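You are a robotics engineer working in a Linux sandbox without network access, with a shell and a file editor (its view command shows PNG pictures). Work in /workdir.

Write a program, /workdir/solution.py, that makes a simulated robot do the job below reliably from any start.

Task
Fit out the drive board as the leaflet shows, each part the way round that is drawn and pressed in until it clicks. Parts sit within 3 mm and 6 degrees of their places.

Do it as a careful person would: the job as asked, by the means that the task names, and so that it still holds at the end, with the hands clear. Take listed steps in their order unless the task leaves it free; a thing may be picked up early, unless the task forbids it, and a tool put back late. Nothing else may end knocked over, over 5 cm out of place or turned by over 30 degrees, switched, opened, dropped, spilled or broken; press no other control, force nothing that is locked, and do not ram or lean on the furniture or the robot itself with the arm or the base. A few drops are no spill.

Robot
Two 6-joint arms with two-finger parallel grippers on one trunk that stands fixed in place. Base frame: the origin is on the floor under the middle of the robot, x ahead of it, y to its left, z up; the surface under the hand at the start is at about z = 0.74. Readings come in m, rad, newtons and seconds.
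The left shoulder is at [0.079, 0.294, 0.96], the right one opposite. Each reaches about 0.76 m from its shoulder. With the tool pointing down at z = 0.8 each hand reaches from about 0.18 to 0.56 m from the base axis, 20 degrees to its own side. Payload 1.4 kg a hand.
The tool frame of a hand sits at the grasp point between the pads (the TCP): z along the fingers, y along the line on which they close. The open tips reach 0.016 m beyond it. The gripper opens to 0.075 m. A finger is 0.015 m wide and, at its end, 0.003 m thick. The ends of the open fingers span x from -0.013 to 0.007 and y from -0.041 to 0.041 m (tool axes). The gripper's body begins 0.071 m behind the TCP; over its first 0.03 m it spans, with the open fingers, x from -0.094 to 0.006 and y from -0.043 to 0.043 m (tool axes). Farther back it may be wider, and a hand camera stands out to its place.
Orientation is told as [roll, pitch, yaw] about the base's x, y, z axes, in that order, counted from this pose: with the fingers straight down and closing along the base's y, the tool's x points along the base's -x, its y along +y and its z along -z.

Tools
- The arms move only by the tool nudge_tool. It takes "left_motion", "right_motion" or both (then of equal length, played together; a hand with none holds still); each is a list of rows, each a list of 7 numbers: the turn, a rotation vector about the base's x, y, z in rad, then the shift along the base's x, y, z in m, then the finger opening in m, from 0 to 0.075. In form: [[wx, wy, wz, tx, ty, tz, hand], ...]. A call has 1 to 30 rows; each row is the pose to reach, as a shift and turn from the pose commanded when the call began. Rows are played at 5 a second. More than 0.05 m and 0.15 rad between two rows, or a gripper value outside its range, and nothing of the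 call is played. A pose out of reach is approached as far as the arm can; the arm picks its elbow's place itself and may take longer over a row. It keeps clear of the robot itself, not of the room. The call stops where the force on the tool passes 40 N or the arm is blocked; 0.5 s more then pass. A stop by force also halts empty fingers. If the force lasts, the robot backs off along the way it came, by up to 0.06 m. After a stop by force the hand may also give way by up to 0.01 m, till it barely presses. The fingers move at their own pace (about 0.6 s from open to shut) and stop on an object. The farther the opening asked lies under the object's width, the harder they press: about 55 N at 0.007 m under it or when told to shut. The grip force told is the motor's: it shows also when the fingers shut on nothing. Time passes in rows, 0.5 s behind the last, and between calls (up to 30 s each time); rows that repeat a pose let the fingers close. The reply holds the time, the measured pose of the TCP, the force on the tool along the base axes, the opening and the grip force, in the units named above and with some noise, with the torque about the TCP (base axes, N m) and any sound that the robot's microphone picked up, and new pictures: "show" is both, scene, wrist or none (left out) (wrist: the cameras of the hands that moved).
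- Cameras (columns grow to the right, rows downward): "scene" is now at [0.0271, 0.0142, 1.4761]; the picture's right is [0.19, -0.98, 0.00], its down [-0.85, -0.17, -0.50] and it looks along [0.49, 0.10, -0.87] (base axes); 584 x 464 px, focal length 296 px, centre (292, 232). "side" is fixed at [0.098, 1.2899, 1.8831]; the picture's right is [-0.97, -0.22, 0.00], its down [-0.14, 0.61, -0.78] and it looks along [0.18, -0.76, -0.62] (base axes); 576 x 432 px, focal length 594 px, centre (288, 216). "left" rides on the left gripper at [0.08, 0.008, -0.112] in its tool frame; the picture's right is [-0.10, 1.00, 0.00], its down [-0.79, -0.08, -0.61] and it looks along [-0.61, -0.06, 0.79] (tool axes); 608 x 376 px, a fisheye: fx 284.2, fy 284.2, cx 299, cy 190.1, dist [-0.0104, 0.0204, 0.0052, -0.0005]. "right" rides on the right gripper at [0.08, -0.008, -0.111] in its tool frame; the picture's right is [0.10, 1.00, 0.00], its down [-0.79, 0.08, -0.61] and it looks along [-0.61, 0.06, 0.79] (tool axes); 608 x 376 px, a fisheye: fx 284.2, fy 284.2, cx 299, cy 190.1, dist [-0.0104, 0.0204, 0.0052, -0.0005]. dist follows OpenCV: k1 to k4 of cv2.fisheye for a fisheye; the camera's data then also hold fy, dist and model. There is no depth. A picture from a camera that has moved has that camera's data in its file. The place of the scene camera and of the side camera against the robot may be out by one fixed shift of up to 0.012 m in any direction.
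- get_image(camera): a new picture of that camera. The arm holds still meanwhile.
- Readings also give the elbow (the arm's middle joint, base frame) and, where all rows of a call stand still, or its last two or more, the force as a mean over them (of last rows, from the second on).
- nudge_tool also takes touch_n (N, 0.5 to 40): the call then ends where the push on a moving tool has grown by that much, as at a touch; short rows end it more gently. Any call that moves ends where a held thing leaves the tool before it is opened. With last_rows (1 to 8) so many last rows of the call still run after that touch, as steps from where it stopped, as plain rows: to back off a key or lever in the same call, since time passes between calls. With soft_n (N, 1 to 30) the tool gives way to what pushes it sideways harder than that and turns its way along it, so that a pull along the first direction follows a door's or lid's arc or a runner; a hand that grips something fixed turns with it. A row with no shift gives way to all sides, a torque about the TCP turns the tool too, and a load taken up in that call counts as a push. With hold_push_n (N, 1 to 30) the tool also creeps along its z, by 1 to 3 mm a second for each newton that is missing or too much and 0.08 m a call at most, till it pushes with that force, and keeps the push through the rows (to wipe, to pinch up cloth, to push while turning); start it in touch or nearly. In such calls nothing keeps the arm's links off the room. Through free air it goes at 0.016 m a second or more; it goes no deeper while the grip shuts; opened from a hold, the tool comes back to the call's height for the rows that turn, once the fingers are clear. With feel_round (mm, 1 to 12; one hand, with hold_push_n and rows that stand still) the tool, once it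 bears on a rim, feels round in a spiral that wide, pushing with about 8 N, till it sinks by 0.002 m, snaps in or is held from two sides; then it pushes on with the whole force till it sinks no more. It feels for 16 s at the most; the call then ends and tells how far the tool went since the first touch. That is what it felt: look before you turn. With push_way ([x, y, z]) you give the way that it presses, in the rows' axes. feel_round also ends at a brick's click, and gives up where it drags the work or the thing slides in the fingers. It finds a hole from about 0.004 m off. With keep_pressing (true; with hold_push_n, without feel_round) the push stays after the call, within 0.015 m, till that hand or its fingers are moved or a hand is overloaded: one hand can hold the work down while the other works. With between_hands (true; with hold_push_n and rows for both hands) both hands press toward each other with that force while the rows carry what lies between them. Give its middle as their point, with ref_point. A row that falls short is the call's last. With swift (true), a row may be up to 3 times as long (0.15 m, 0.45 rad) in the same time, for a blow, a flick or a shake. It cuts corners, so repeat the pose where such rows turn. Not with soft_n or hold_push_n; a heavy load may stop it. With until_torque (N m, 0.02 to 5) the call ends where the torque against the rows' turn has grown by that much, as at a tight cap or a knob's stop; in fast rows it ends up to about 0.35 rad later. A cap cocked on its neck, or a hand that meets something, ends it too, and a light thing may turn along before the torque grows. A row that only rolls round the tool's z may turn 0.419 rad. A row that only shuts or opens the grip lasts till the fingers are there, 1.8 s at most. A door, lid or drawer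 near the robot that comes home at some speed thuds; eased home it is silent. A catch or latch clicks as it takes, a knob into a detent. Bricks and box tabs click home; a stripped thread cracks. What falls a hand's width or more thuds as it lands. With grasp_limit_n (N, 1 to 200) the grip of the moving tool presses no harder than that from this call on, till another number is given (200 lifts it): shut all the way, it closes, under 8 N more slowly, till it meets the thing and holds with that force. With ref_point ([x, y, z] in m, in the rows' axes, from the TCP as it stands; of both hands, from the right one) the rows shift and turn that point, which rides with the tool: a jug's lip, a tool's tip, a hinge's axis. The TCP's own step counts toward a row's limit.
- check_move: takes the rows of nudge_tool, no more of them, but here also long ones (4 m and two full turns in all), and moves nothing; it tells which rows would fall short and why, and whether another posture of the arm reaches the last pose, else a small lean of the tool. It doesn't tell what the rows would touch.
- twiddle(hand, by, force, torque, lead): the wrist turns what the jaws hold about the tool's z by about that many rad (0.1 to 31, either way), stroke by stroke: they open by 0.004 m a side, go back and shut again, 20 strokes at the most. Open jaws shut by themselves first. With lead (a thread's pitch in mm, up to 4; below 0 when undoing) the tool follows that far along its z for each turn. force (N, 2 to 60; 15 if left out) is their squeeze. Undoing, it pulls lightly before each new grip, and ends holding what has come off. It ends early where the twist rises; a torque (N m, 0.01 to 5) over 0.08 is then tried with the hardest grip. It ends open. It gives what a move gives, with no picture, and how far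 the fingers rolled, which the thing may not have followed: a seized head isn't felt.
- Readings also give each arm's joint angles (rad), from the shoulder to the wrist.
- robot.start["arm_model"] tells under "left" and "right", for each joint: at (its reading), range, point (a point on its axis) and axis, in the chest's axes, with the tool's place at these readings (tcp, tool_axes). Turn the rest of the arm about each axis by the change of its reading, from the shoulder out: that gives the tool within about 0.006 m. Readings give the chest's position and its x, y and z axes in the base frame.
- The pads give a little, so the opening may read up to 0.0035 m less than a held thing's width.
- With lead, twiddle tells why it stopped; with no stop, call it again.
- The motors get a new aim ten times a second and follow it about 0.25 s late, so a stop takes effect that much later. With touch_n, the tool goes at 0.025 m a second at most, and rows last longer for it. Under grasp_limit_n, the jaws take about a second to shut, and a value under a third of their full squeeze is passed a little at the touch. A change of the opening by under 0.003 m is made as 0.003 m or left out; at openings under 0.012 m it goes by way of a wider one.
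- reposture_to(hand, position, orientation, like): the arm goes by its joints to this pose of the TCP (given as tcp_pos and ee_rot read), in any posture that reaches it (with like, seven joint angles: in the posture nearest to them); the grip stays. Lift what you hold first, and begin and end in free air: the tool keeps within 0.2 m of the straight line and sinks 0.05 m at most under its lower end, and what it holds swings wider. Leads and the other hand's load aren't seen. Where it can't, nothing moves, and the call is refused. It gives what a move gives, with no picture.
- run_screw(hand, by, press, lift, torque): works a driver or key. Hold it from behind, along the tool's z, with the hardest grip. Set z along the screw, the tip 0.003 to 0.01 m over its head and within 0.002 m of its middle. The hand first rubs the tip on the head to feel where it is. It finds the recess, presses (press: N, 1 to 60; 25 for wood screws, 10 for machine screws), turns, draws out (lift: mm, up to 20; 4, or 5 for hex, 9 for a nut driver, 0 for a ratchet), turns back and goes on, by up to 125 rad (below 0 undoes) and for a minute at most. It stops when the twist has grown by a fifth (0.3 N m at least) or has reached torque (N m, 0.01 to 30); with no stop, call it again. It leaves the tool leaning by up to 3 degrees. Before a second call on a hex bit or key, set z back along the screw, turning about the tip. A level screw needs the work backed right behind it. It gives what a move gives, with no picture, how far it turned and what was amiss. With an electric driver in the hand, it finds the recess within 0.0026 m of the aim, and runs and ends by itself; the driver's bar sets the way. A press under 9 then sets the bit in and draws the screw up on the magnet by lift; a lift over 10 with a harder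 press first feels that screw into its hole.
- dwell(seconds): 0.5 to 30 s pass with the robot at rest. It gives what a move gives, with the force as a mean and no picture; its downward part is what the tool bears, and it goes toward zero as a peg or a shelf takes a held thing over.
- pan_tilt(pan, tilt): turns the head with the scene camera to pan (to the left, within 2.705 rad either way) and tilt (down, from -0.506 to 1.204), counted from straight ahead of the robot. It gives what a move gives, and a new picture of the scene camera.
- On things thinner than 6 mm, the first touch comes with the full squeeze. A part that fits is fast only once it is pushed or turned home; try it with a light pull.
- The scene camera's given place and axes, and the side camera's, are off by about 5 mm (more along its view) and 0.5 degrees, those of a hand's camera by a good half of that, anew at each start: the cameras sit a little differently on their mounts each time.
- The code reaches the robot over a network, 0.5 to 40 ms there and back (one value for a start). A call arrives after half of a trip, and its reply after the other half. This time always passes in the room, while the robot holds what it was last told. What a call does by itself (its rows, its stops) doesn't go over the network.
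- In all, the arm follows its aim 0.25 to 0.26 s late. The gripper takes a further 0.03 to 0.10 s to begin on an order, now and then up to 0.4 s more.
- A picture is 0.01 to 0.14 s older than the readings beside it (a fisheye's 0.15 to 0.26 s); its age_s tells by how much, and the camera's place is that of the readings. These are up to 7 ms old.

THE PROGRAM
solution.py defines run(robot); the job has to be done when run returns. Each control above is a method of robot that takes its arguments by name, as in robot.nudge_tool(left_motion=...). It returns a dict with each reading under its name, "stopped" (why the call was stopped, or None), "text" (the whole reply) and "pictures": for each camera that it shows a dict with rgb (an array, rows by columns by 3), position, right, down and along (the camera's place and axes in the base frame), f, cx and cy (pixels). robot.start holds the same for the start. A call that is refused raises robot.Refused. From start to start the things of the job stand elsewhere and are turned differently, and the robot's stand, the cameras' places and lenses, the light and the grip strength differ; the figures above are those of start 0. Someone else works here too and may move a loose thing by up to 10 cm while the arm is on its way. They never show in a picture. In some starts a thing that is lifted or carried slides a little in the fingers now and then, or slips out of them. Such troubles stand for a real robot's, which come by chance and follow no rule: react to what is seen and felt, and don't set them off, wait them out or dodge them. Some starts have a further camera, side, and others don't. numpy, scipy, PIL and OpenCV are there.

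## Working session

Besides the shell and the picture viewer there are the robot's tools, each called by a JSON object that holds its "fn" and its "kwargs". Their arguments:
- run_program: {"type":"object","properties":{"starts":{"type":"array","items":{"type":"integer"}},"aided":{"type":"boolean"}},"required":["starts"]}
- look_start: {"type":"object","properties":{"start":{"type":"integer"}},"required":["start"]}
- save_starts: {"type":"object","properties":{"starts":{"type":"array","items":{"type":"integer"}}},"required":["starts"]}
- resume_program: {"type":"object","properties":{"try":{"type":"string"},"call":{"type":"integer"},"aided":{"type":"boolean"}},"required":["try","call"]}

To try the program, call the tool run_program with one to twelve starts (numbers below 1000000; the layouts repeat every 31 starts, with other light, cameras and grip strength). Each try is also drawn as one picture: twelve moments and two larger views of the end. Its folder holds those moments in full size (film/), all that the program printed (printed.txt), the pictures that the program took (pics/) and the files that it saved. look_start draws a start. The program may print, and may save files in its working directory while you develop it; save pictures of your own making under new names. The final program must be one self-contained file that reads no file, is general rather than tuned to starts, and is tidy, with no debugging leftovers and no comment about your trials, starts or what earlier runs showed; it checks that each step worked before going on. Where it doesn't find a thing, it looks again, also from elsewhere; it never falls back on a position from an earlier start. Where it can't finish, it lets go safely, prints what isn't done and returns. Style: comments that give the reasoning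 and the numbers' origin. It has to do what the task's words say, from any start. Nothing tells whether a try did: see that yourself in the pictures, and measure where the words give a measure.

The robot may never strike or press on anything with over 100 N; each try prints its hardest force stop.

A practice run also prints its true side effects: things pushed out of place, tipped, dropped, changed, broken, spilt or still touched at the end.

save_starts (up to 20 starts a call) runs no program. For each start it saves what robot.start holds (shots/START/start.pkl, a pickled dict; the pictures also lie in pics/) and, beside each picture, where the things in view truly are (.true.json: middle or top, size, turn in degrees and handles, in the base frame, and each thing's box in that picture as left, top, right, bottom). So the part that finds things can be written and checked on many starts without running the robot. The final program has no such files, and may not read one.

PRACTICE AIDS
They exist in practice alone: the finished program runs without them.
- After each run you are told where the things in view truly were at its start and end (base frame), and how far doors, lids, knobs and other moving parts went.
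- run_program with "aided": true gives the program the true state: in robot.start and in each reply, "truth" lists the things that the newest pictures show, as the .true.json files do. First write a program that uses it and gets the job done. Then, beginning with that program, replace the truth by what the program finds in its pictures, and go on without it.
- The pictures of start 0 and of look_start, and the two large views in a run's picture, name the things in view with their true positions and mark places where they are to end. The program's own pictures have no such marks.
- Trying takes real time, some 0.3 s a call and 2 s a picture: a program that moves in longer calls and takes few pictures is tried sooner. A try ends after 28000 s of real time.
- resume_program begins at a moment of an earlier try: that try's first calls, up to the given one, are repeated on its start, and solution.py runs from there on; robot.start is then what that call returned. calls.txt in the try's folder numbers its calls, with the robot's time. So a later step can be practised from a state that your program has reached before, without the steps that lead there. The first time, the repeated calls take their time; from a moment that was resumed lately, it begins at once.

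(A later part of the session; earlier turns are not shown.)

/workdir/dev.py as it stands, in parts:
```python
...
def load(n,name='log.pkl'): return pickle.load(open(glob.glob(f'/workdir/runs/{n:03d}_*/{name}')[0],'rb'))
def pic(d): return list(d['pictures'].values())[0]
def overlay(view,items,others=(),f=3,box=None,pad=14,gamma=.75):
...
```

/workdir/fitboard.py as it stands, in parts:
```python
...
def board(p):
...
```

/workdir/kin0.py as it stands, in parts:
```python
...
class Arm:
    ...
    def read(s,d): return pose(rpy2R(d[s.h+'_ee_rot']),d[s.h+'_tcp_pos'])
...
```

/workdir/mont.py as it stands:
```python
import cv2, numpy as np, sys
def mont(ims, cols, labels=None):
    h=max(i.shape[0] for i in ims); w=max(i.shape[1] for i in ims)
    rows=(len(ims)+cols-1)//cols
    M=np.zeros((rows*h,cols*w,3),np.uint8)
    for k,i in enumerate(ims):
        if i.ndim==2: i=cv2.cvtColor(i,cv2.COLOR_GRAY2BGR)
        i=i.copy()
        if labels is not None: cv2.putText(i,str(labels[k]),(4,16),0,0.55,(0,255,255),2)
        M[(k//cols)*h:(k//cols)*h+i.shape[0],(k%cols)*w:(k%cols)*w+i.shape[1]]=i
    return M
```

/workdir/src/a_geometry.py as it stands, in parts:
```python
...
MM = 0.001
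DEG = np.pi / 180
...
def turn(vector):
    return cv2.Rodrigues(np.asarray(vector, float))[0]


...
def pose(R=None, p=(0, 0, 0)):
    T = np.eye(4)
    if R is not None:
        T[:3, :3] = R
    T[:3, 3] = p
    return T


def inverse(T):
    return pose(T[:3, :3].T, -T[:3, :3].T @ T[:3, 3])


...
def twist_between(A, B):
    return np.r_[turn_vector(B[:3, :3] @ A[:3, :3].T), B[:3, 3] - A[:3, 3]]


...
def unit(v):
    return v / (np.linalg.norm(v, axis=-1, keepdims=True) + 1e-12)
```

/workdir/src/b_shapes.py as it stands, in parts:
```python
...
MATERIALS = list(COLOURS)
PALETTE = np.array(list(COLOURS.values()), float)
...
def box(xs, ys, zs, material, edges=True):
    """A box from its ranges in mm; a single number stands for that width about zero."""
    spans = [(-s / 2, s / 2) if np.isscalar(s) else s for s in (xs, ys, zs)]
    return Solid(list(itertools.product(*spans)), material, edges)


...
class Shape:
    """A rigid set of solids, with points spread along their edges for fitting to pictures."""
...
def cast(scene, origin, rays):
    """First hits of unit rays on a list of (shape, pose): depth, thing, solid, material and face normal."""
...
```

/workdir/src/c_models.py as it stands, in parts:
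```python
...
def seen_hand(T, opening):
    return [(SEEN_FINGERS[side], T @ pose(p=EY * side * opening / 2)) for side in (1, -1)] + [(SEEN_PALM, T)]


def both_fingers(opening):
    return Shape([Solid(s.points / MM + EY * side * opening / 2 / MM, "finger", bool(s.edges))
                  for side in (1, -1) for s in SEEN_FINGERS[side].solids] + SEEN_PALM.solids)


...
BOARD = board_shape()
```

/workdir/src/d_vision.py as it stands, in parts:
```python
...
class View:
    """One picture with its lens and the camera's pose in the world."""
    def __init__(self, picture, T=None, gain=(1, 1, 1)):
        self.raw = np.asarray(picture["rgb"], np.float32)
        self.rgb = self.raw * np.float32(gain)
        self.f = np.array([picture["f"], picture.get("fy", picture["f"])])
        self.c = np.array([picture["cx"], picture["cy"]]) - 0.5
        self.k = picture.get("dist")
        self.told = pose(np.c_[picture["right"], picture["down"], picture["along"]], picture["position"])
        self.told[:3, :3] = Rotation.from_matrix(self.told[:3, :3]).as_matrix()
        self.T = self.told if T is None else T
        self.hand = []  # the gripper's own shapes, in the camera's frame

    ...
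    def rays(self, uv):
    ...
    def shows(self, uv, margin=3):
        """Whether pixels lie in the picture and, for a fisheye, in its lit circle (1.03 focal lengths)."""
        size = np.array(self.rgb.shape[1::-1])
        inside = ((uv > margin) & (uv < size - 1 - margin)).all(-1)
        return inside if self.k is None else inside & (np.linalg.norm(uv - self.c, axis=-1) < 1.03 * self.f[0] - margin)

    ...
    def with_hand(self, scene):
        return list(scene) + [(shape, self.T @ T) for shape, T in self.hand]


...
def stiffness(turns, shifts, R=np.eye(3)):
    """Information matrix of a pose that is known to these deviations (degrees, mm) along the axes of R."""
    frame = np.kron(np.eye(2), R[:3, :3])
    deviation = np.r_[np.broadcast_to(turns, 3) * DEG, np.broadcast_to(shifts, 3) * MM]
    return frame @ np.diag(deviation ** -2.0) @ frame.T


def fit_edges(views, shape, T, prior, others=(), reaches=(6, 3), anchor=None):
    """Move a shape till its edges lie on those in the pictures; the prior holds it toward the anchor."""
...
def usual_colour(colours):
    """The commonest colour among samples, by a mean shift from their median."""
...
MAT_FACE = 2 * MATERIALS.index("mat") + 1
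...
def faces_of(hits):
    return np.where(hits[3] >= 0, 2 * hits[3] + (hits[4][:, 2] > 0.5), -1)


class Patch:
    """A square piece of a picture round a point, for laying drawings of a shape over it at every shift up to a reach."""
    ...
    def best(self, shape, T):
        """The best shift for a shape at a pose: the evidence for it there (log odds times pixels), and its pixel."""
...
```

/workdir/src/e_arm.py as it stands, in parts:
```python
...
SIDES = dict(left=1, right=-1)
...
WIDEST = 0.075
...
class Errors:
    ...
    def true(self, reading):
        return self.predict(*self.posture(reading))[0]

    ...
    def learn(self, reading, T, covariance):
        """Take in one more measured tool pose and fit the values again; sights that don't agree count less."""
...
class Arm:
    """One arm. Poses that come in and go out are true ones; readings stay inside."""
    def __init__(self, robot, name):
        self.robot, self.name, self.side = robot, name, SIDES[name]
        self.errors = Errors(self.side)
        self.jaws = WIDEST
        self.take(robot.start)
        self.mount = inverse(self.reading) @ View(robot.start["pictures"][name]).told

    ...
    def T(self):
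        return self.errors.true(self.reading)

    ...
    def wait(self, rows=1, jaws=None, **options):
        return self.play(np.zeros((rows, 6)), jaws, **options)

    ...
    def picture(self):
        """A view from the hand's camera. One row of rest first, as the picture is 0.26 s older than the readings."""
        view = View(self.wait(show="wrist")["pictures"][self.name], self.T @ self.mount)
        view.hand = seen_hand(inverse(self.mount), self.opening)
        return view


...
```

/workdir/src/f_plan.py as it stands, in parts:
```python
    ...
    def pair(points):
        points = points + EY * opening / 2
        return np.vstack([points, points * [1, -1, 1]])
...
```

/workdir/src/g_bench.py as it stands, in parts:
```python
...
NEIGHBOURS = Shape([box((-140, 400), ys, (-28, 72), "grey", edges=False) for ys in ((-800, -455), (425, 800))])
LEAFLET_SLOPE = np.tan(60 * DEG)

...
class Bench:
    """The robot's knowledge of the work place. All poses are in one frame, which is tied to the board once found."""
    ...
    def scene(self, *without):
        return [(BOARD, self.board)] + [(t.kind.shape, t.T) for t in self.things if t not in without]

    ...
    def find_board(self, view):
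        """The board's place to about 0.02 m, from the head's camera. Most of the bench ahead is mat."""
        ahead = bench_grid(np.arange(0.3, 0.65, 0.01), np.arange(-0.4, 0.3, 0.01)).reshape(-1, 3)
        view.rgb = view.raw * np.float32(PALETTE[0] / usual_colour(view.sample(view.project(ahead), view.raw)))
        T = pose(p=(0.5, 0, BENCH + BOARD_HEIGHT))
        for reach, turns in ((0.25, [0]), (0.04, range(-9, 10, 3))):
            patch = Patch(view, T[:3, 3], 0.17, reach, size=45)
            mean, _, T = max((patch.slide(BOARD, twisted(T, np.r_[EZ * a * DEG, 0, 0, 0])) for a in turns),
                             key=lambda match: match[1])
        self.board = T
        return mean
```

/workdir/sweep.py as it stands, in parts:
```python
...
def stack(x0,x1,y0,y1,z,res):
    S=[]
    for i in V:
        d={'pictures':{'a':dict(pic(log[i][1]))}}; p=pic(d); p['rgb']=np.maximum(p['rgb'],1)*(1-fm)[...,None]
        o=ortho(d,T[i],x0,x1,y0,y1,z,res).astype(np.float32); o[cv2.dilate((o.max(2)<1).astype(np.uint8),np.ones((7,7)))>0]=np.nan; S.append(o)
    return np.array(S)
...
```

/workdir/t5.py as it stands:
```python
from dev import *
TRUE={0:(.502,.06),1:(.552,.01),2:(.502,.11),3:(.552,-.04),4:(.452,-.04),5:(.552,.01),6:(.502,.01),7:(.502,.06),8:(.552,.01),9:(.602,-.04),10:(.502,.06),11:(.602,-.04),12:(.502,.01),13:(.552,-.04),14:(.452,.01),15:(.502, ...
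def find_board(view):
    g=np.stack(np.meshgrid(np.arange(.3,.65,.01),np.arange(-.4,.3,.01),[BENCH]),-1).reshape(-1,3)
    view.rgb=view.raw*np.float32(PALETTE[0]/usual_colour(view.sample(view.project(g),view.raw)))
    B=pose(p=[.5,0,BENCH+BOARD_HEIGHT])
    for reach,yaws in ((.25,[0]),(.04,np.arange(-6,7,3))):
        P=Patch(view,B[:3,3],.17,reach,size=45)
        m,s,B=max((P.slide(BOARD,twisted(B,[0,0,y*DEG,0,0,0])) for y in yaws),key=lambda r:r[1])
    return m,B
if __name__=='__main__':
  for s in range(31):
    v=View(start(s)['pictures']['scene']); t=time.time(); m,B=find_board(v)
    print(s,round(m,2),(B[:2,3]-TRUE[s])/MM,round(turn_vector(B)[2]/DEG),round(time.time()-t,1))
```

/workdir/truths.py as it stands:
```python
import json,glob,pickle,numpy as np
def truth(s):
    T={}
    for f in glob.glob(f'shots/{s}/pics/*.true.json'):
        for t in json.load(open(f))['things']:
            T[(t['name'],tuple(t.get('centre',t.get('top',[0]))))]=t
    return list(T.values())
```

{"fn": "run_program", "kwargs": {"starts": [0,9,14,21,2,11], "aided": true}}

```text
start 0: the program ran to its end; ended at 45 s after 24 calls; force stops 0; side effects: none; picture: runs/008_start0/film.png
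truly, at the start (base frame, m): processor card middle [0.57, -0.188, 0.776], turned -117.0 degrees; motor driver middle [0.312, 0.022, 0.755], turned 91.0 degrees; motor driver middle [0.394, -0.128, 0.755], turned -82.0 degrees; motor driver middle [0.279, 0.143, 0.755], turned 91.0 degrees; motor driver middle [0.369, 0.144, 0.753], turned 70.0 degrees; motor driver middle [0.496, 0.329, 0.753], turned 64.0 degrees; motor driver middle [0.351, 0.074, 0.753], turned -173.0 degrees; blade fuse middle [0.63, 0.291, 0.745], turned -86.0 degrees; blade fuse middle [0.343, 0.245, 0.745], turned 125.0 degrees; blade fuse middle [0.353, 0.311, 0.745], turned 158.0 degrees; plug-in relay middle [0.324, -0.122, 0.754], turned 112.0 degrees; plug-in relay middle [0.342, -0.197, 0.754], turned -67.0 degrees; loop jumper middle [0.618, 0.236, 0.747], turned 86.0 degrees; fuse holder middle [0.495, 0.265, 0.75], turned -90.0 degrees; shipping label middle [0.423, 0.55, 0.815], turned -90.0 degrees; scrap tray middle [0.455, -0.31, 0.754], turned -90.0 degrees
truly, at the end (base frame, m): processor card middle [0.57, -0.188, 0.776], turned -117.0 degrees; motor driver middle [0.312, 0.022, 0.755], turned 91.0 degrees; motor driver middle [0.394, -0.128, 0.755], turned -82.0 degrees; motor driver middle [0.279, 0.143, 0.755], turned 91.0 degrees; motor driver middle [0.369, 0.144, 0.753], turned 70.0 degrees; motor driver middle [0.496, 0.329, 0.753], turned 64.0 degrees; motor driver middle [0.351, 0.074, 0.753], turned -173.0 degrees; blade fuse middle [0.63, 0.291, 0.745], turned -86.0 degrees; blade fuse middle [0.343, 0.245, 0.745], turned 125.0 degrees; blade fuse middle [0.353, 0.311, 0.745], turned 158.0 degrees; plug-in relay middle [0.324, -0.122, 0.754], turned 112.0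 degrees; plug-in relay middle [0.342, -0.197, 0.754], turned -67.0 degrees; loop jumper middle [0.618, 0.236, 0.747], turned 86.0 degrees; shipping label middle [0.423, 0.55, 0.815], turned -90.0 degrees; gripper finger middle [0.439, -0.511, 0.778], turned -90.0 degrees; label feeder middle [0.456, 0.55, 0.777], turned -90.0 degrees

start 9: the program ran to its end; ended at 42 s after 24 calls; force stops 0; side effects: none; picture: runs/008_start9/film.png
truly, at the start (base frame, m): processor card middle [0.604, -0.244, 0.776], turned -100.0 degrees; motor driver middle [0.433, 0.042, 0.755], turned -29.0 degrees; motor driver middle [0.392, 0.137, 0.755], turned 165.0 degrees; motor driver middle [0.468, -0.128, 0.755], turned -113.0 degrees; motor driver middle [0.446, 0.142, 0.753], turned -96.0 degrees; motor driver middle [0.397, 0.2, 0.753], turned 122.0 degrees; motor driver middle [0.438, -0.067, 0.753], turned -11.0 degrees; blade fuse middle [0.755, 0.168, 0.745], turned -82.0 degrees; blade fuse middle [0.722, 0.098, 0.745], turned -50.0 degrees; blade fuse middle [0.526, 0.122, 0.745], turned 102.0 degrees; plug-in relay middle [0.495, -0.207, 0.754], turned -56.0 degrees; plug-in relay middle [0.719, 0.028, 0.754], turned 80.0 degrees; loop jumper middle [0.561, 0.22, 0.747], turned -160.0 degrees; shipping label middle [0.523, 0.45, 0.815], turned -90.0 degrees; label feeder middle [0.556, 0.45, 0.777], turned -90.0 degrees; card stand middle [0.606, -0.245, 0.748], turned -100.0 degrees
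truly, at the end (base frame, m): processor card middle [0.604, -0.244, 0.776], turned -100.0 degrees; motor driver middle [0.433, 0.042, 0.755], turned -29.0 degrees; motor driver middle [0.392, 0.137, 0.755], turned 165.0 degrees; motor driver middle [0.468, -0.128, 0.755], turned -113.0 degrees; motor driver middle [0.446, 0.142, 0.753], turned -96.0 degrees; motor driver middle [0.397, 0.2, 0.753], turned 122.0 degrees; motor driver middle [0.438, -0.067, 0.753], turned -11.0 degrees; blade fuse middle [0.755, 0.168, 0.745], turned -82.0 degrees; blade fuse middle [0.722, 0.098, 0.745], turned -50.0 degrees; blade fuse middle [0.526, 0.122, 0.745], turned 102.0 degrees; plug-in relay middle [0.495, -0.207, 0.754], turned -56.0 degrees; plug-in relay middle [0.719, 0.028, 0.754], turned 80.0 degrees; loop jumper middle [0.561, 0.22, 0.747], turned -160.0 degrees; shipping label middle [0.523, 0.45, 0.815], turned -90.0 degrees; label feeder middle [0.556, 0.45, 0.777], turned -90.0 degrees; gripper finger middle [0.539, -0.611, 0.778], turned -90.0 degrees

start 14: the program ran to its end; ended at 44 s after 24 calls; force stops 0; side effects: none; picture: runs/008_start14/film.png
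truly, at the start (base frame, m): processor card middle [0.533, -0.221, 0.776], turned -56.0 degrees; motor driver middle [0.251, 0.27, 0.755], turned 7.0 degrees; motor driver middle [0.29, -0.269, 0.755], turned -47.0 degrees; motor driver middle [0.28, 0.113, 0.755], turned 175.0 degrees; motor driver middle [0.297, -0.102, 0.753], turned 53.0 degrees; motor driver middle [0.296, 0.005, 0.753], turned 89.0 degrees; motor driver middle [0.379, -0.242, 0.753], turned -151.0 degrees; blade fuse middle [0.405, 0.236, 0.749], turned 175.0 degrees; blade fuse middle [0.339, 0.161, 0.745], turned 74.0 degrees; blade fuse middle [0.307, 0.257, 0.745], turned 124.0 degrees; plug-in relay middle [0.239, 0.009, 0.754], turned -77.0 degrees; plug-in relay middle [0.568, -0.101, 0.754], turned 72.0 degrees; loop jumper middle [0.285, 0.194, 0.747], turned -6.0 degrees; fuse holder middle [0.504, 0.226, 0.75], turned -88.0 degrees; scrap tray middle [0.405, -0.36, 0.754], turned -90.0 degrees; card stand middle [0.535, -0.219, 0.748], turned -56.0 degrees
truly, at the end (base frame, m): processor card middle [0.533, -0.221, 0.776], turned -56.0 degrees; motor driver middle [0.251, 0.27, 0.755], turned 7.0 degrees; motor driver middle [0.29, -0.269, 0.755], turned -47.0 degrees; motor driver middle [0.28, 0.113, 0.755], turned 175.0 degrees; motor driver middle [0.297, -0.102, 0.753], turned 53.0 degrees; motor driver middle [0.296, 0.005, 0.753], turned 89.0 degrees; motor driver middle [0.379, -0.242, 0.753], turned -151.0 degrees; blade fuse middle [0.405, 0.236, 0.749], turned 175.0 degrees; blade fuse middle [0.339, 0.161, 0.745], turned 74.0 degrees; blade fuse middle [0.307, 0.257, 0.745], turned 124.0 degrees; plug-in relay middle [0.239, 0.009, 0.754], turned -77.0 degrees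; plug-in relay middle [0.568, -0.101, 0.754], turned 72.0 degrees; loop jumper middle [0.285, 0.194, 0.747], turned -6.0 degrees; shipping label middle [0.373, 0.5, 0.815], turned -90.0 degrees; label feeder middle [0.406, 0.5, 0.777], turned -90.0 degrees; gripper finger middle [0.389, -0.561, 0.778], turned -90.0 degrees

start 21: the program ran to its end; ended at 42 s after 24 calls; force stops 0; side effects: none; picture: runs/008_start21/film.png
truly, at the start (base frame, m): processor card middle [0.545, -0.29, 0.776], turned -111.0 degrees; motor driver middle [0.36, 0.141, 0.755], turned 112.0 degrees; motor driver middle [0.347, 0.016, 0.755], turned 31.0 degrees; motor driver middle [0.281, -0.211, 0.755], turned 133.0 degrees; motor driver middle [0.292, -0.149, 0.753], turned -105.0 degrees; motor driver middle [0.285, 0.113, 0.753], turned -122.0 degrees; motor driver middle [0.373, -0.209, 0.753], turned -140.0 degrees; blade fuse middle [0.618, -0.179, 0.745], turned 76.0 degrees; blade fuse middle [0.438, 0.113, 0.749], turned 58.0 degrees; blade fuse middle [0.546, 0.096, 0.757], turned -90.0 degrees; plug-in relay middle [0.304, -0.049, 0.754], turned -141.0 degrees; plug-in relay middle [0.371, -0.294, 0.754], turned 77.0 degrees; loop jumper middle [0.633, 0.185, 0.747], turned 15.0 degrees; shipping label middle [0.423, 0.45, 0.815], turned -90.0 degrees; label feeder middle [0.456, 0.45, 0.777], turned -90.0 degrees; scrap tray middle [0.455, -0.41, 0.754], turned -90.0 degrees
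truly, at the end (base frame, m): processor card middle [0.545, -0.29, 0.776], turned -111.0 degrees; motor driver middle [0.36, 0.141, 0.755], turned 112.0 degrees; motor driver middle [0.347, 0.016, 0.755], turned 31.0 degrees; motor driver middle [0.281, -0.211, 0.755], turned 133.0 degrees; motor driver middle [0.292, -0.149, 0.753], turned -105.0 degrees; motor driver middle [0.285, 0.113, 0.753], turned -122.0 degrees; motor driver middle [0.373, -0.209, 0.753], turned -140.0 degrees; blade fuse middle [0.618, -0.179, 0.745], turned 76.0 degrees; blade fuse middle [0.438, 0.113, 0.749], turned 58.0 degrees; blade fuse middle [0.546, 0.096, 0.757], turned -90.0 degrees; plug-in relay middle [0.304, -0.049, 0.754], turned -141.0 degrees; plug-in relay middle [0.371, -0.294, 0.754], turned 77.0 degrees; loop jumper middle [0.633, 0.185, 0.747], turned 15.0 degrees; shipping label middle [0.423, 0.45, 0.815], turned -90.0 degrees; label feeder middle [0.456, 0.45, 0.777], turned -90.0 degrees; gripper finger middle [0.439, -0.611, 0.778], turned -90.0 degrees

start 2: the program ran to its end; ended at 44 s after 24 calls; force stops 0; side effects: none; picture: runs/008_start2/film.png
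truly, at the start (base frame, m): processor card middle [0.513, -0.106, 0.776], turned -92.0 degrees; motor driver middle [0.289, 0.305, 0.755], turned -97.0 degrees; motor driver middle [0.429, -0.081, 0.755], turned -59.0 degrees; motor driver middle [0.272, -0.04, 0.755], turned 1.0 degrees; motor driver middle [0.349, -0.169, 0.753], turned 25.0 degrees; motor driver middle [0.625, 0.358, 0.753], turned 14.0 degrees; motor driver middle [0.321, 0.134, 0.753], turned 57.0 degrees; blade fuse middle [0.622, 0.182, 0.745], turned -132.0 degrees; blade fuse middle [0.34, 0.037, 0.745], turned 99.0 degrees; blade fuse middle [0.553, 0.289, 0.749], turned -91.0 degrees; plug-in relay middle [0.417, -0.147, 0.754], turned 176.0 degrees; plug-in relay middle [0.619, 0.045, 0.754], turned -98.0 degrees; loop jumper middle [0.3, 0.203, 0.747], turned -170.0 degrees; card stand middle [0.516, -0.106, 0.748], turned -92.0 degrees; fuse holder middle [0.498, 0.32, 0.75], turned -91.0 degrees; scrap tray middle [0.455, -0.26, 0.754], turned -90.0 degrees
truly, at the end (base frame, m): processor card middle [0.513, -0.106, 0.776], turned -92.0 degrees; motor driver middle [0.289, 0.305, 0.755], turned -97.0 degrees; motor driver middle [0.429, -0.081, 0.755], turned -59.0 degrees; motor driver middle [0.272, -0.04, 0.755], turned 1.0 degrees; motor driver middle [0.349, -0.169, 0.753], turned 25.0 degrees; motor driver middle [0.625, 0.358, 0.753], turned 14.0 degrees; motor driver middle [0.321, 0.134, 0.753], turned 57.0 degrees; blade fuse middle [0.622, 0.182, 0.745], turned -132.0 degrees; blade fuse middle [0.34, 0.037, 0.745], turned 99.0 degrees; blade fuse middle [0.553, 0.289, 0.749], turned -91.0 degrees; plug-in relay middle [0.417, -0.147, 0.754], turned 176.0 degrees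; plug-in relay middle [0.619, 0.045, 0.754], turned -98.0 degrees; loop jumper middle [0.3, 0.203, 0.747], turned -170.0 degrees; gripper finger middle [0.439, -0.461, 0.778], turned -90.0 degrees; shipping label middle [0.423, 0.6, 0.815], turned -90.0 degrees; cracked finger middle [0.389, -0.578, 0.75], turned -90.0 degrees

start 11: the program ran to its end; ended at 40 s after 24 calls; force stops 0; side effects: none; picture: runs/008_start11/film.png
truly, at the start (base frame, m): processor card middle [0.705, -0.278, 0.776], turned -60.0 degrees; motor driver middle [0.405, 0.08, 0.755], turned -110.0 degrees; motor driver middle [0.495, -0.256, 0.755], turned 95.0 degrees; motor driver middle [0.46, 0.017, 0.755], turned -89.0 degrees; motor driver middle [0.565, -0.214, 0.753], turned -148.0 degrees; motor driver middle [0.49, 0.253, 0.753], turned -142.0 degrees; motor driver middle [0.453, -0.115, 0.753], turned 7.0 degrees; blade fuse middle [0.723, -0.01, 0.745], turned -171.0 degrees; blade fuse middle [0.717, 0.2, 0.745], turned -64.0 degrees; blade fuse middle [0.383, 0.187, 0.745], turned 66.0 degrees; plug-in relay middle [0.594, -0.3, 0.754], turned 10.0 degrees; plug-in relay middle [0.421, -0.247, 0.754], turned -158.0 degrees; loop jumper middle [0.554, 0.104, 0.747], turned 11.0 degrees; shipping label middle [0.523, 0.45, 0.815], turned -90.0 degrees; label feeder middle [0.556, 0.45, 0.777], turned -90.0 degrees; gripper finger middle [0.539, -0.611, 0.778], turned -90.0 degrees
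truly, at the end (base frame, m): processor card middle [0.705, -0.278, 0.776], turned -60.0 degrees; motor driver middle [0.405, 0.08, 0.755], turned -110.0 degrees; motor driver middle [0.495, -0.256, 0.755], turned 95.0 degrees; motor driver middle [0.46, 0.017, 0.755], turned -89.0 degrees; motor driver middle [0.565, -0.214, 0.753], turned -148.0 degrees; motor driver middle [0.49, 0.253, 0.753], turned -142.0 degrees; motor driver middle [0.453, -0.115, 0.753], turned 7.0 degrees; blade fuse middle [0.723, -0.01, 0.745], turned -171.0 degrees; blade fuse middle [0.717, 0.2, 0.745], turned -64.0 degrees; blade fuse middle [0.383, 0.187, 0.745], turned 66.0 degrees; plug-in relay middle [0.594, -0.3, 0.754], turned 10.0 degrees; plug-in relay middle [0.421, -0.247, 0.754], turned -158.0 degrees; loop jumper middle [0.554, 0.104, 0.747], turned 11.0 degrees; shipping label middle [0.523, 0.45, 0.815], turned -90.0 degrees; label feeder middle [0.556, 0.45, 0.777], turned -90.0 degrees; gripper finger middle [0.539, -0.611, 0.778], turned -90.0 degrees
```

```bash
cd /workdir && cat >> dev.py <<'EOF'
def loads(n,s,name='log.pkl'): return pickle.load(open(f'/workdir/runs/{n:03d}_start{s}/{name}','rb'))
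EOF
python3 - <<'EOF'
from dev import *
log=loads(8,21)
ims=[np.ascontiguousarray(np.rot90(pic(d)['rgb'][...,::-1],2 if t!='scene' else 0)) for t,d in log if t in('left','right','scene')]
cv2.imwrite('v/a.png',mont(ims,3))
print(log[-1][1]['text'], log[-1][1].keys())
EOF
cat runs/008_start21/calls.txt | cut -c1-150 | head -30; ls -la --time-style=full-iso runs/008*/log.pkl
```

```text
left hand would fall short: row 5, 6, 7 (row 5: the arm would meet the robot's body; short by 0.019 m and 0.0 rad; no clear posture reaches the last pose from here; it does with the tool turned by [0.0, 0.262, 0.0] rad about the base axes) dict_keys(['stopped', 'text', 'left hand would fall short', 'truth', 'pictures'])
1 2.9 s nudge_tool
2 4.9 s nudge_tool
3 6.2 s pan_tilt
4 9.9 s nudge_tool
5 10.6 s nudge_tool
6 12.4 s nudge_tool
7 13.1 s nudge_tool
8 15.1 s nudge_tool
9 15.9 s nudge_tool
10 19.3 s nudge_tool
11 20.0 s nudge_tool
12 23.5 s nudge_tool
13 25.2 s nudge_tool
14 27.0 s nudge_tool
15 27.8 s nudge_tool
16 29.6 s nudge_tool
17 30.3 s nudge_tool
18 32.3 s nudge_tool
19 33.0 s nudge_tool
20 36.5 s nudge_tool
21 37.2 s nudge_tool
22 40.7 s nudge_tool
23 42.4 s nudge_tool
24 42.4 s check_move
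-rw-r--r-- 1 agent agent 6345547 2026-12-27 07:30:06.456531752 +0000 runs/008_start0/log.pkl
-rw-r--r-- 1 agent agent 6345585 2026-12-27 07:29:19.132533877 +0000 runs/008_start11/log.pkl
-rw-r--r-- 1 agent agent 6345571 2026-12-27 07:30:00.932532000 +0000 runs/008_start14/log.pkl
-rw-r--r-- 1 agent agent 6345545 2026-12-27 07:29:16.168534011 +0000 runs/008_start2/log.pkl
-rw-r--r-- 1 agent agent 6345581 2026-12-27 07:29:17.336533958 +0000 runs/008_start21/log.pkl
-rw-r--r-- 1 agent agent 6345583 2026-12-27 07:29:20.128533833 +0000 runs/008_start9/log.pkl
```

View /workdir/v/a.png

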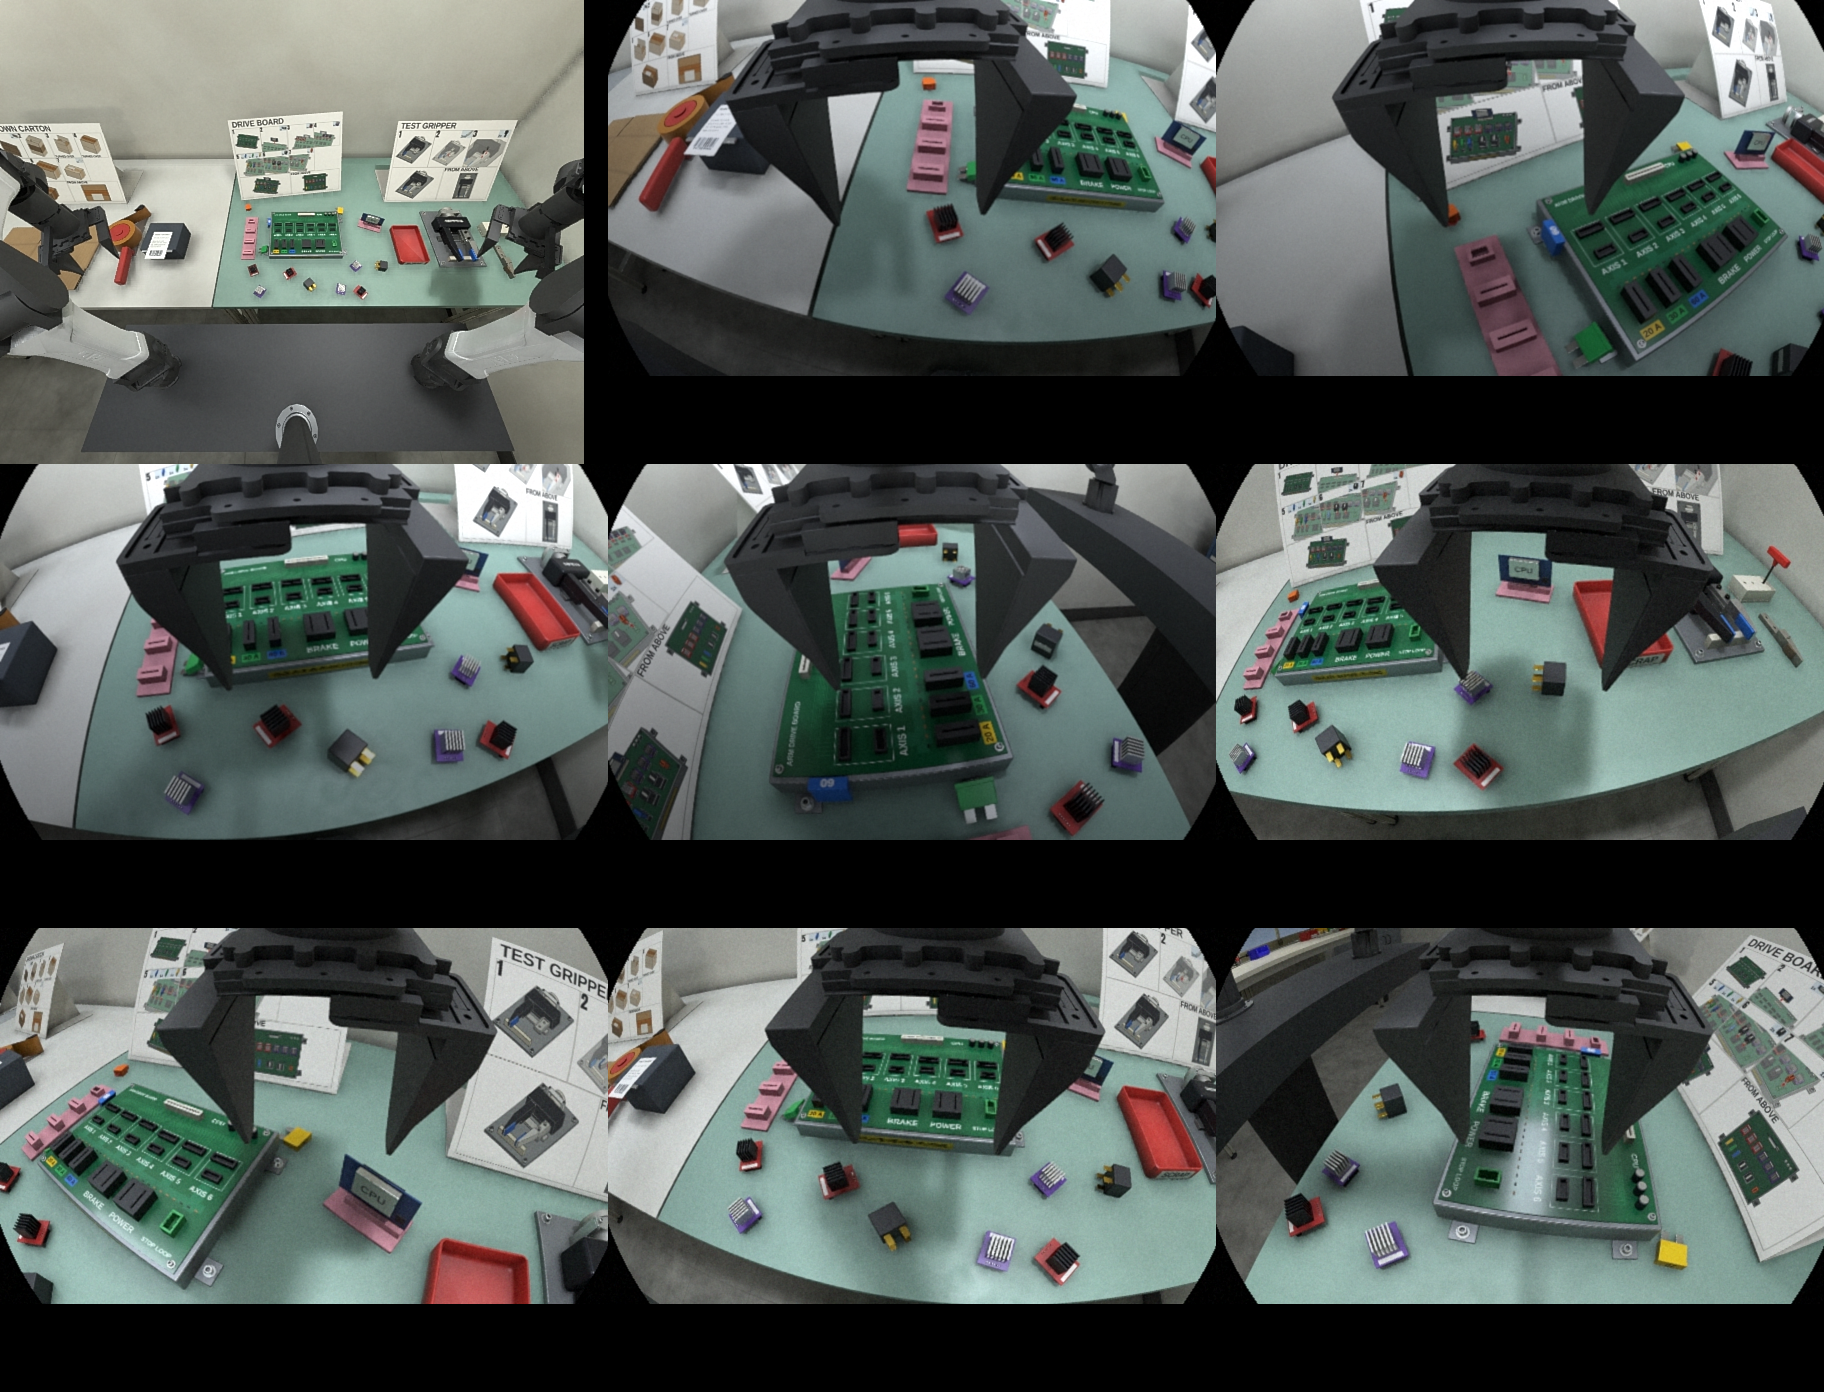

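```bash
cd /workdir && python3 - <<'EOF'
from dev import *
from t5 import TRUE
for s in range(31):
    for t in truth(s):
        n=t['name']; tl=t['tilt']
        odd=(n=='blade fuse' and tl not in(88,89)) or (n in('plug-in relay','loop jumper') and tl!=90) or (n=='motor driver' and tl>0) or (n=='processor card' and tl>2)
        if odd: print(s,n,np.round((np.array(t['centre'])-[*TRUE[s],.74])*1000),t['yaw'],tl,t['foot_top_z'])
EOF
```

```text
2 blade fuse [ 51. 179.   9.] -91.0 100 [0.74, 0.759]
5 blade fuse [ 96. 156.   5.] 70.0 78 [0.737, 0.754]
8 blade fuse [ 84. 153.   7.] 90.0 94 [0.74, 0.754]
9 blade fuse [-76. 162.   5.] 102.0 78 [0.737, 0.754]
12 blade fuse [  2. 169.   6.] -121.0 93 [0.74, 0.752]
12 blade fuse [-107.  223.    9.] -180.0 98 [0.74, 0.758]
15 blade fuse [ 82. 154.   8.] 87.0 100 [0.74, 0.756]
16 blade fuse [ 68. 219.  10.] 0.0 101 [0.74, 0.76]
19 blade fuse [-74. 150.   8.] 108.0 101 [0.74, 0.757]
21 blade fuse [-64. 153.   9.] 58.0 68 [0.735, 0.764]
21 blade fuse [ 44. 136.  17.] -90.0 11 [0.739, 0.774]
```

```bash
cd /workdir && python3 - <<'EOF'
s=open('src/g_bench.py').read()
s+='''    def balance(self, view):
        """Scale the picture's colours so that the mat, and the board where it fills the view, look as usual."""
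        height, width = view.raw.shape[:2]
        uv = np.stack(np.meshgrid(np.arange(5, width, 9), np.arange(5, height, 9)), -1).reshape(-1, 2)
        uv = uv[view.shows(uv, 25)]
        faces = faces_of(cast(view.with_hand(self.scene() + [(MAT, self.board)]), view.T[:3, 3], view.rays(uv)))
        colours = view.raw[uv[:, 1], uv[:, 0]]
        on_mat, on_board = faces == MAT_FACE, faces == 2 * MATERIALS.index("pcb") + 1
        if on_mat.sum() > 40:
            gain = PALETTE[0] / usual_colour(colours[on_mat])
        elif on_board.sum() > 40:
            gain = view.gain * PALETTE[1, 1] / np.median(colours[on_board, 1] * view.gain[1])
        else:
            gain = view.gain
        view.gain = gain
        view.rgb = view.raw * np.float32(gain)

    def aim_at_board(self, view):
        """Turn a camera whose direction is some degrees off till the board is where the picture shows it."""
        for reach in (0.07, 0.015):
            patch = Patch(view, self.board[:3, 3], 0.17, reach, size=50)
            sight = unit(self.board[:3, 3] - view.T[:3, 3])
            rolls = [turn(sight * a * reach / 0.07 * DEG) for a in range(-8, 9, 2)]
            found = [(patch.best(BOARD, pose(R @ self.board[:3, :3], self.board[:3, 3])), R) for R in rolls]
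            (_, _, pixel), roll = max(found, key=lambda pair: pair[0][1])
            view.T = pose(roll.T @ turn(np.cross(view.rays(pixel)[0], sight)) @ view.T[:3, :3], view.T[:3, 3])

    def locate_camera(self, arm, view, others=(), reaches=(4, 2)):
        """Fit the board in a hand's picture. That gives the camera's true pose, which the arm learns from."""
        tool = view.T @ inverse(arm.mount)
        lever = np.eye(6)
        lever[3:, :3] = np.cross(self.board[:3, 3] - tool[:3, 3], np.eye(3))
        doubt = 4 * lever @ arm.errors.doubt(view.reading) @ lever.T
        loose = [(t.kind.shape, t.T) for t in self.things] + list(others)
        fit = fit_edges([view], BOARD, self.board, np.linalg.inv(doubt), loose, reaches)
        if fit.share > 0.2 and fit.share * fit.count > 40:
            view.T = self.board @ inverse(fit.T) @ view.T
            covariance = np.linalg.inv(lever.T @ fit.information @ lever + stiffness(30, 100))
            arm.errors.learn(view.reading, view.T @ inverse(arm.mount), covariance)
            return fit
        return None


'''
s=s.replace('''        return mean


    def balance''','''        return mean

    def balance''')
s=s.replace('LEAFLET_SLOPE =','MAT = Shape([box((-240, 150), (-440, 280), (-29, -28), "mat", edges=False)])\nLEAFLET_SLOPE =')
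open('src/g_bench.py','w').write(s)
s=open('src/d_vision.py').read()
s=s.replace("        self.rgb = self.raw * np.float32(gain)\n","        self.gain, self.rgb = np.array(gain), self.raw * np.float32(gain)\n")
open('src/d_vision.py','w').write(s)
s=open('src/e_arm.py').read()
s=s.replace('''        view = View(self.wait(show="wrist")["pictures"][self.name], self.T @ self.mount)
        view.hand = seen_hand(inverse(self.mount), self.opening)
        return view
''','''        view = View(self.wait(show="wrist")["pictures"][self.name], gain=self.gain)
        view.reading, view.opening = self.reading, self.opening
        self.place(view)
        return view

    def place(self, view):
        view.T = self.errors.true(view.reading) @ self.mount
        view.hand = seen_hand(inverse(self.mount), view.opening)

    def fit_mount(self, views):
        """The camera sits a few millimetres off its given place. Its own open fingers show where."""
        for view in views:
            view.T, view.hand = self.mount, []
        fingers = both_fingers(views[0].opening)
        self.mount = inverse(fit_edges(views, fingers, np.eye(4), stiffness(0.05, 3), (), (12, 6, 3)).T) @ self.mount
''').replace("        self.jaws = WIDEST\n","        self.jaws, self.gain = WIDEST, np.ones(3)\n")
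open('src/e_arm.py','w').write(s)
EOF
cat > t6.py <<'EOF'
from dev import *
class Fake:
    def __init__(s,d): s.start=d
def replay(n,s,show=False):
    log=loads(n,s); bench=Bench(); scene=View(pic(log[0][1])); bench.find_board(scene); out=[]; arms={}
    for h in SIDES:
        ds=[d for t,d in log if t==h]; rb=Fake(ds[0]); a=Arm(rb,h); arms[h]=a; vs=[]
        for d in ds:
            rb.nudge_tool=lambda **k:d
            vs.append(a.picture())
        m0=a.mount
        for v in vs: bench.balance(v)
        a.fit_mount(vs)
        if show: print(s,h,'mount',(a.mount-m0)[:3,3]/MM)
        for k in (2,3,1,0):
            v=vs[k]; a.place(v); T0=v.T; bench.balance(v)
            if not a.errors.sights: bench.aim_at_board(v)
            T1=v.T; f=bench.locate_camera(a,v,reaches=(10,6,3,2))
            if show: print('  ',k,twist_between(T0,T1)[:3]/DEG,twist_between(T1,v.T)/[DEG,DEG,DEG,MM,MM,MM],f and (round(f.share,2),f.count),v.gain)
            bench.balance(v)
        out+=vs
    return bench,arms,out,scene,log
if __name__=='__main__':
    for s in (0,9,14,21,2,11):
        t=time.time(); r=replay(8,s,True); print(time.time()-t)
        cv2.imwrite(f'v/s{s}.png',mont([overlay(v,[(BOARD,r[0].board)],f=500) for v in r[2]],4))
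EOF
python3 t6.py
```

```text
0 left mount [-3.68 -1.14  2.96]
   2 [ 1.45 -0.23 -1.35] [-1.8   0.1  -0.91 -1.49 10.34  3.35] (np.float64(0.32), 827) [1.03 1.08 0.99]
   3 [0. 0. 0.] [-0.2  -0.14 -0.4   0.09  0.63 -1.35] (np.float64(0.31), 889) [1.01 1.05 0.96]
   1 [0. 0. 0.] [-0.26  0.03  0.14 -0.54  1.87  0.76] (np.float64(0.46), 1126) [1.02 1.06 0.98]
   0 [0. 0. 0.] [-0.14 -0.11 -0.24  0.08 -0.61  0.67] (np.float64(0.41), 742) [0.98 1.02 0.94]
0 right mount [-2.26 -1.55 -4.35]
   2 [-4.75  1.71  2.44] [ 1.65  1.61 -1.12  9.99 -3.76  6.34] (np.float64(0.3), 563) [0.92 0.96 0.87]
   3 [0. 0. 0.] [ 0.4   0.76  0.52  1.89 -1.41  0.7 ] (np.float64(0.21), 911) [0.93 0.97 0.88]
   1 [0. 0. 0.] [ 0.33  0.02  0.05 -0.11  0.94  1.33] (np.float64(0.25), 1077) [0.96 0.99 0.91]
   0 [0. 0. 0.] [-0.    0.06 -0.01  1.73 -0.03  0.17] (np.float64(0.32), 711) [0.99 1.03 0.94]
2.3735830783843994
9 left mount [ 1.65  2.34 -3.14]
   2 [-0.97  2.08  4.4 ] [ -1.75  -1.05  -1.31 -12.51  11.78   3.51] (np.float64(0.42), 886) [1.16 1.27 1.28]
   3 [0. 0. 0.] [ 0.2  -0.5   0.22 -0.47  0.86  1.5 ] (np.float64(0.42), 877) [1.08 1.17 1.18]
   1 [0. 0. 0.] [-0.09 -0.2  -0.14  0.41 -1.01  0.24] (np.float64(0.44), 985) [1.06 1.16 1.17]
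   0 [0. 0. 0.] [-0.25 -0.29  0.03  1.77  0.64  2.11] (np.float64(0.46), 893) [1.14 1.24 1.24]
9 right mount [-0.92 -1.95 -2.41]
   2 [ 2.52  3.78 -4.16] [-2.39 -0.21 -0.83 -4.41 12.15  7.75] (np.float64(0.28), 584) [1.08 1.16 1.15]
   3 [0. 0. 0.] [ 0.36  0.1   0.11 -0.63 -2.28  1.06] (np.float64(0.26), 920) [0.99 1.07 1.05]
   1 [0. 0. 0.] [ 0.05 -0.4  -0.11 -1.03 -0.09 -0.77] (np.float64(0.27), 989) [1.23 1.31 1.31]
   0 [0. 0. 0.] [0.11 0.25 0.04 2.95 0.84 2.72] (np.float64(0.35), 746) [1.05 1.13 1.12]
2.3475422859191895
14 left mount [-1.45  2.21  1.66]
   2 [ 1.57 -2.85 -2.63] [-0.44  1.01  0.7  10.48 -0.15 -0.24] (np.float64(0.3), 798) [0.88 0.98 0.98]
   3 [0. 0. 0.] [ 0.01 -0.28  0.08 -0.09 -1.82  0.75] (np.float64(0.28), 903) [0.85 0.94 0.94]
   1 [0. 0. 0.] [-0.25  0.13 -0.12 -0.52 -0.93  1.  ] (np.float64(0.43), 1111) [0.91 1.01 1.02]
   0 [0. 0. 0.] [-0.12 -0.13  0.02  1.23  0.32  1.44] (np.float64(0.37), 820) [0.8  0.89 0.9 ]
14 right mount [-1.04  1.85  1.43]
   2 [ 0.14 -2.56  0.97] [-0.15  0.44  0.05  8.46  2.13 -1.31] (np.float64(0.3), 773) [0.96 1.07 1.05]
   3 [0. 0. 0.] [ 0.14  0.13  0.04 -0.21  0.63  0.76] (np.float64(0.24), 899) [0.91 1.01 0.99]
   1 [0. 0. 0.] [ 0.51 -0.04  0.09  0.04  0.52  0.37] (np.float64(0.3), 1113) [1.03 1.13 1.13]
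   0 [0. 0. 0.] [ 0.29 -0.22  0.01  1.3  -0.26  1.81] (np.float64(0.36), 839) [0.87 0.96 0.94]
2.3482918739318848
21 left mount [ 0.58 -3.7   0.04]
   2 [ 0.82  0.5  -3.21] [ 0.45 -0.61  0.76 -4.61 -4.63  1.17] (np.float64(0.36), 758) [1.29 1.31 1.11]
   3 [0. 0. 0.] [ 0.05  0.01 -0.08 -0.67  0.52  2.06] (np.float64(0.35), 888) [1.32 1.32 1.13]
   1 [0. 0. 0.] [-0.16  0.07 -0.15 -2.31 -0.37  1.08] (np.float64(0.45), 1104) [1.63 1.62 1.38]
   0 [0. 0. 0.] [-0.25 -0.33  0.03  0.61  0.07  1.88] (np.float64(0.44), 717) [1.37 1.37 1.17]
21 right mount [ 2.82  4.43 -4.43]
   2 [-0.54 -0.7   0.57] [  1.32  -2.23   0.97 -14.51  -9.08  -2.59] (np.float64(0.37), 755) [0.94 0.96 0.84]
   3 [0. 0. 0.] [-0.18 -0.52  0.26 -1.31 -1.15 -0.07] (np.float64(0.32), 821) [1.01 1.03 0.9 ]
   1 [0. 0. 0.] [ 0.27 -0.23 -0.19 -0.86 -1.38 -0.29] (np.float64(0.41), 1080) [1.03 1.04 0.92]
   0 [0. 0. 0.] [ 0.29 -0.22  0.16  0.71 -0.08  1.89] (np.float64(0.42), 829) [0.96 0.97 0.85]
2.34909987449646
2 left mount [ 0.81 -1.73  1.32]
   2 [ 1.18  2.35 -0.83] [ -1.06  -1.08   0.13 -10.7    5.16   4.64] (np.float64(0.37), 741) [0.87 0.99 1.01]
   3 [0. 0. 0.] [-0.02  0.02 -0.22  0.37  0.97 -0.47] (np.float64(0.44), 858) [0.87 0.98 1.  ]
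   1 [0. 0. 0.] [-0.19 -0.15  0.07 -1.94  1.58 -0.04] (np.float64(0.56), 1083) [0.89 1.01 1.03]
   0 [0. 0. 0.] [-0.32 -0.01 -0.11  1.46  0.53  0.95] (np.float64(0.49), 746) [0.92 1.04 1.06]
2 right mount [ 0.55 -0.47 -0.83]
   2 [-0.68  2.38  2.03] [  0.35  -1.5    0.94 -10.8   -7.56   3.03] (np.float64(0.31), 636) [0.88 1.09 1.19]
   3 [0. 0. 0.] [ 0.25  0.01  0.03 -1.31 -2.46  0.88] (np.float64(0.3), 1035) [0.81 1.   1.09]
   1 [0. 0. 0.] [ 0.28 -0.26 -0.06 -1.81 -0.3  -0.41] (np.float64(0.31), 1074) [0.84 1.04 1.13]
   0 [0. 0. 0.] [-0.01 -0.02 -0.1   1.84  1.07  1.66] (np.float64(0.4), 686) [0.83 1.02 1.11]
2.326591730117798
11 left mount [-2.33 -2.02  5.71]
   2 [ 1.28 -0.18 -0.89] [-0.57  0.57 -0.55  3.22  5.69  2.07] (np.float64(0.42), 848) [0.86 0.97 0.96]
   3 [0. 0. 0.] [ 0.1  -0.02  0.11  0.62  0.54  1.75] (np.float64(0.48), 906) [0.87 0.98 0.97]
   1 [0. 0. 0.] [-0.13  0.07 -0.17 -0.27 -2.17 -0.34] (np.float64(0.48), 955) [0.86 0.96 0.96]
   0 [0. 0. 0.] [-0.27 -0.18  0.08  0.89  0.92  1.25] (np.float64(0.47), 827) [0.92 1.04 1.03]
11 right mount [1.28 2.94 5.26]
   2 [-1.61 -1.51  3.33] [-0.37 -0.44 -0.76 -0.09  2.92 -0.13] (np.float64(0.36), 779) [0.92 1.02 0.98]
   3 [0. 0. 0.] [-0.21  0.07 -0.02 -0.02 -0.84  1.94] (np.float64(0.3), 867) [0.97 1.08 1.04]
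   1 [0. 0. 0.] [ 0.26 -0.22 -0.21 -1.44 -0.31 -0.89] (np.float64(0.36), 982) [0.97 1.06 1.04]
   0 [0. 0. 0.] [ 0.23 -0.09  0.03  0.7   0.62  1.3 ] (np.float64(0.44), 799) [0.95 1.05 1.02]
1.8792963027954102
```

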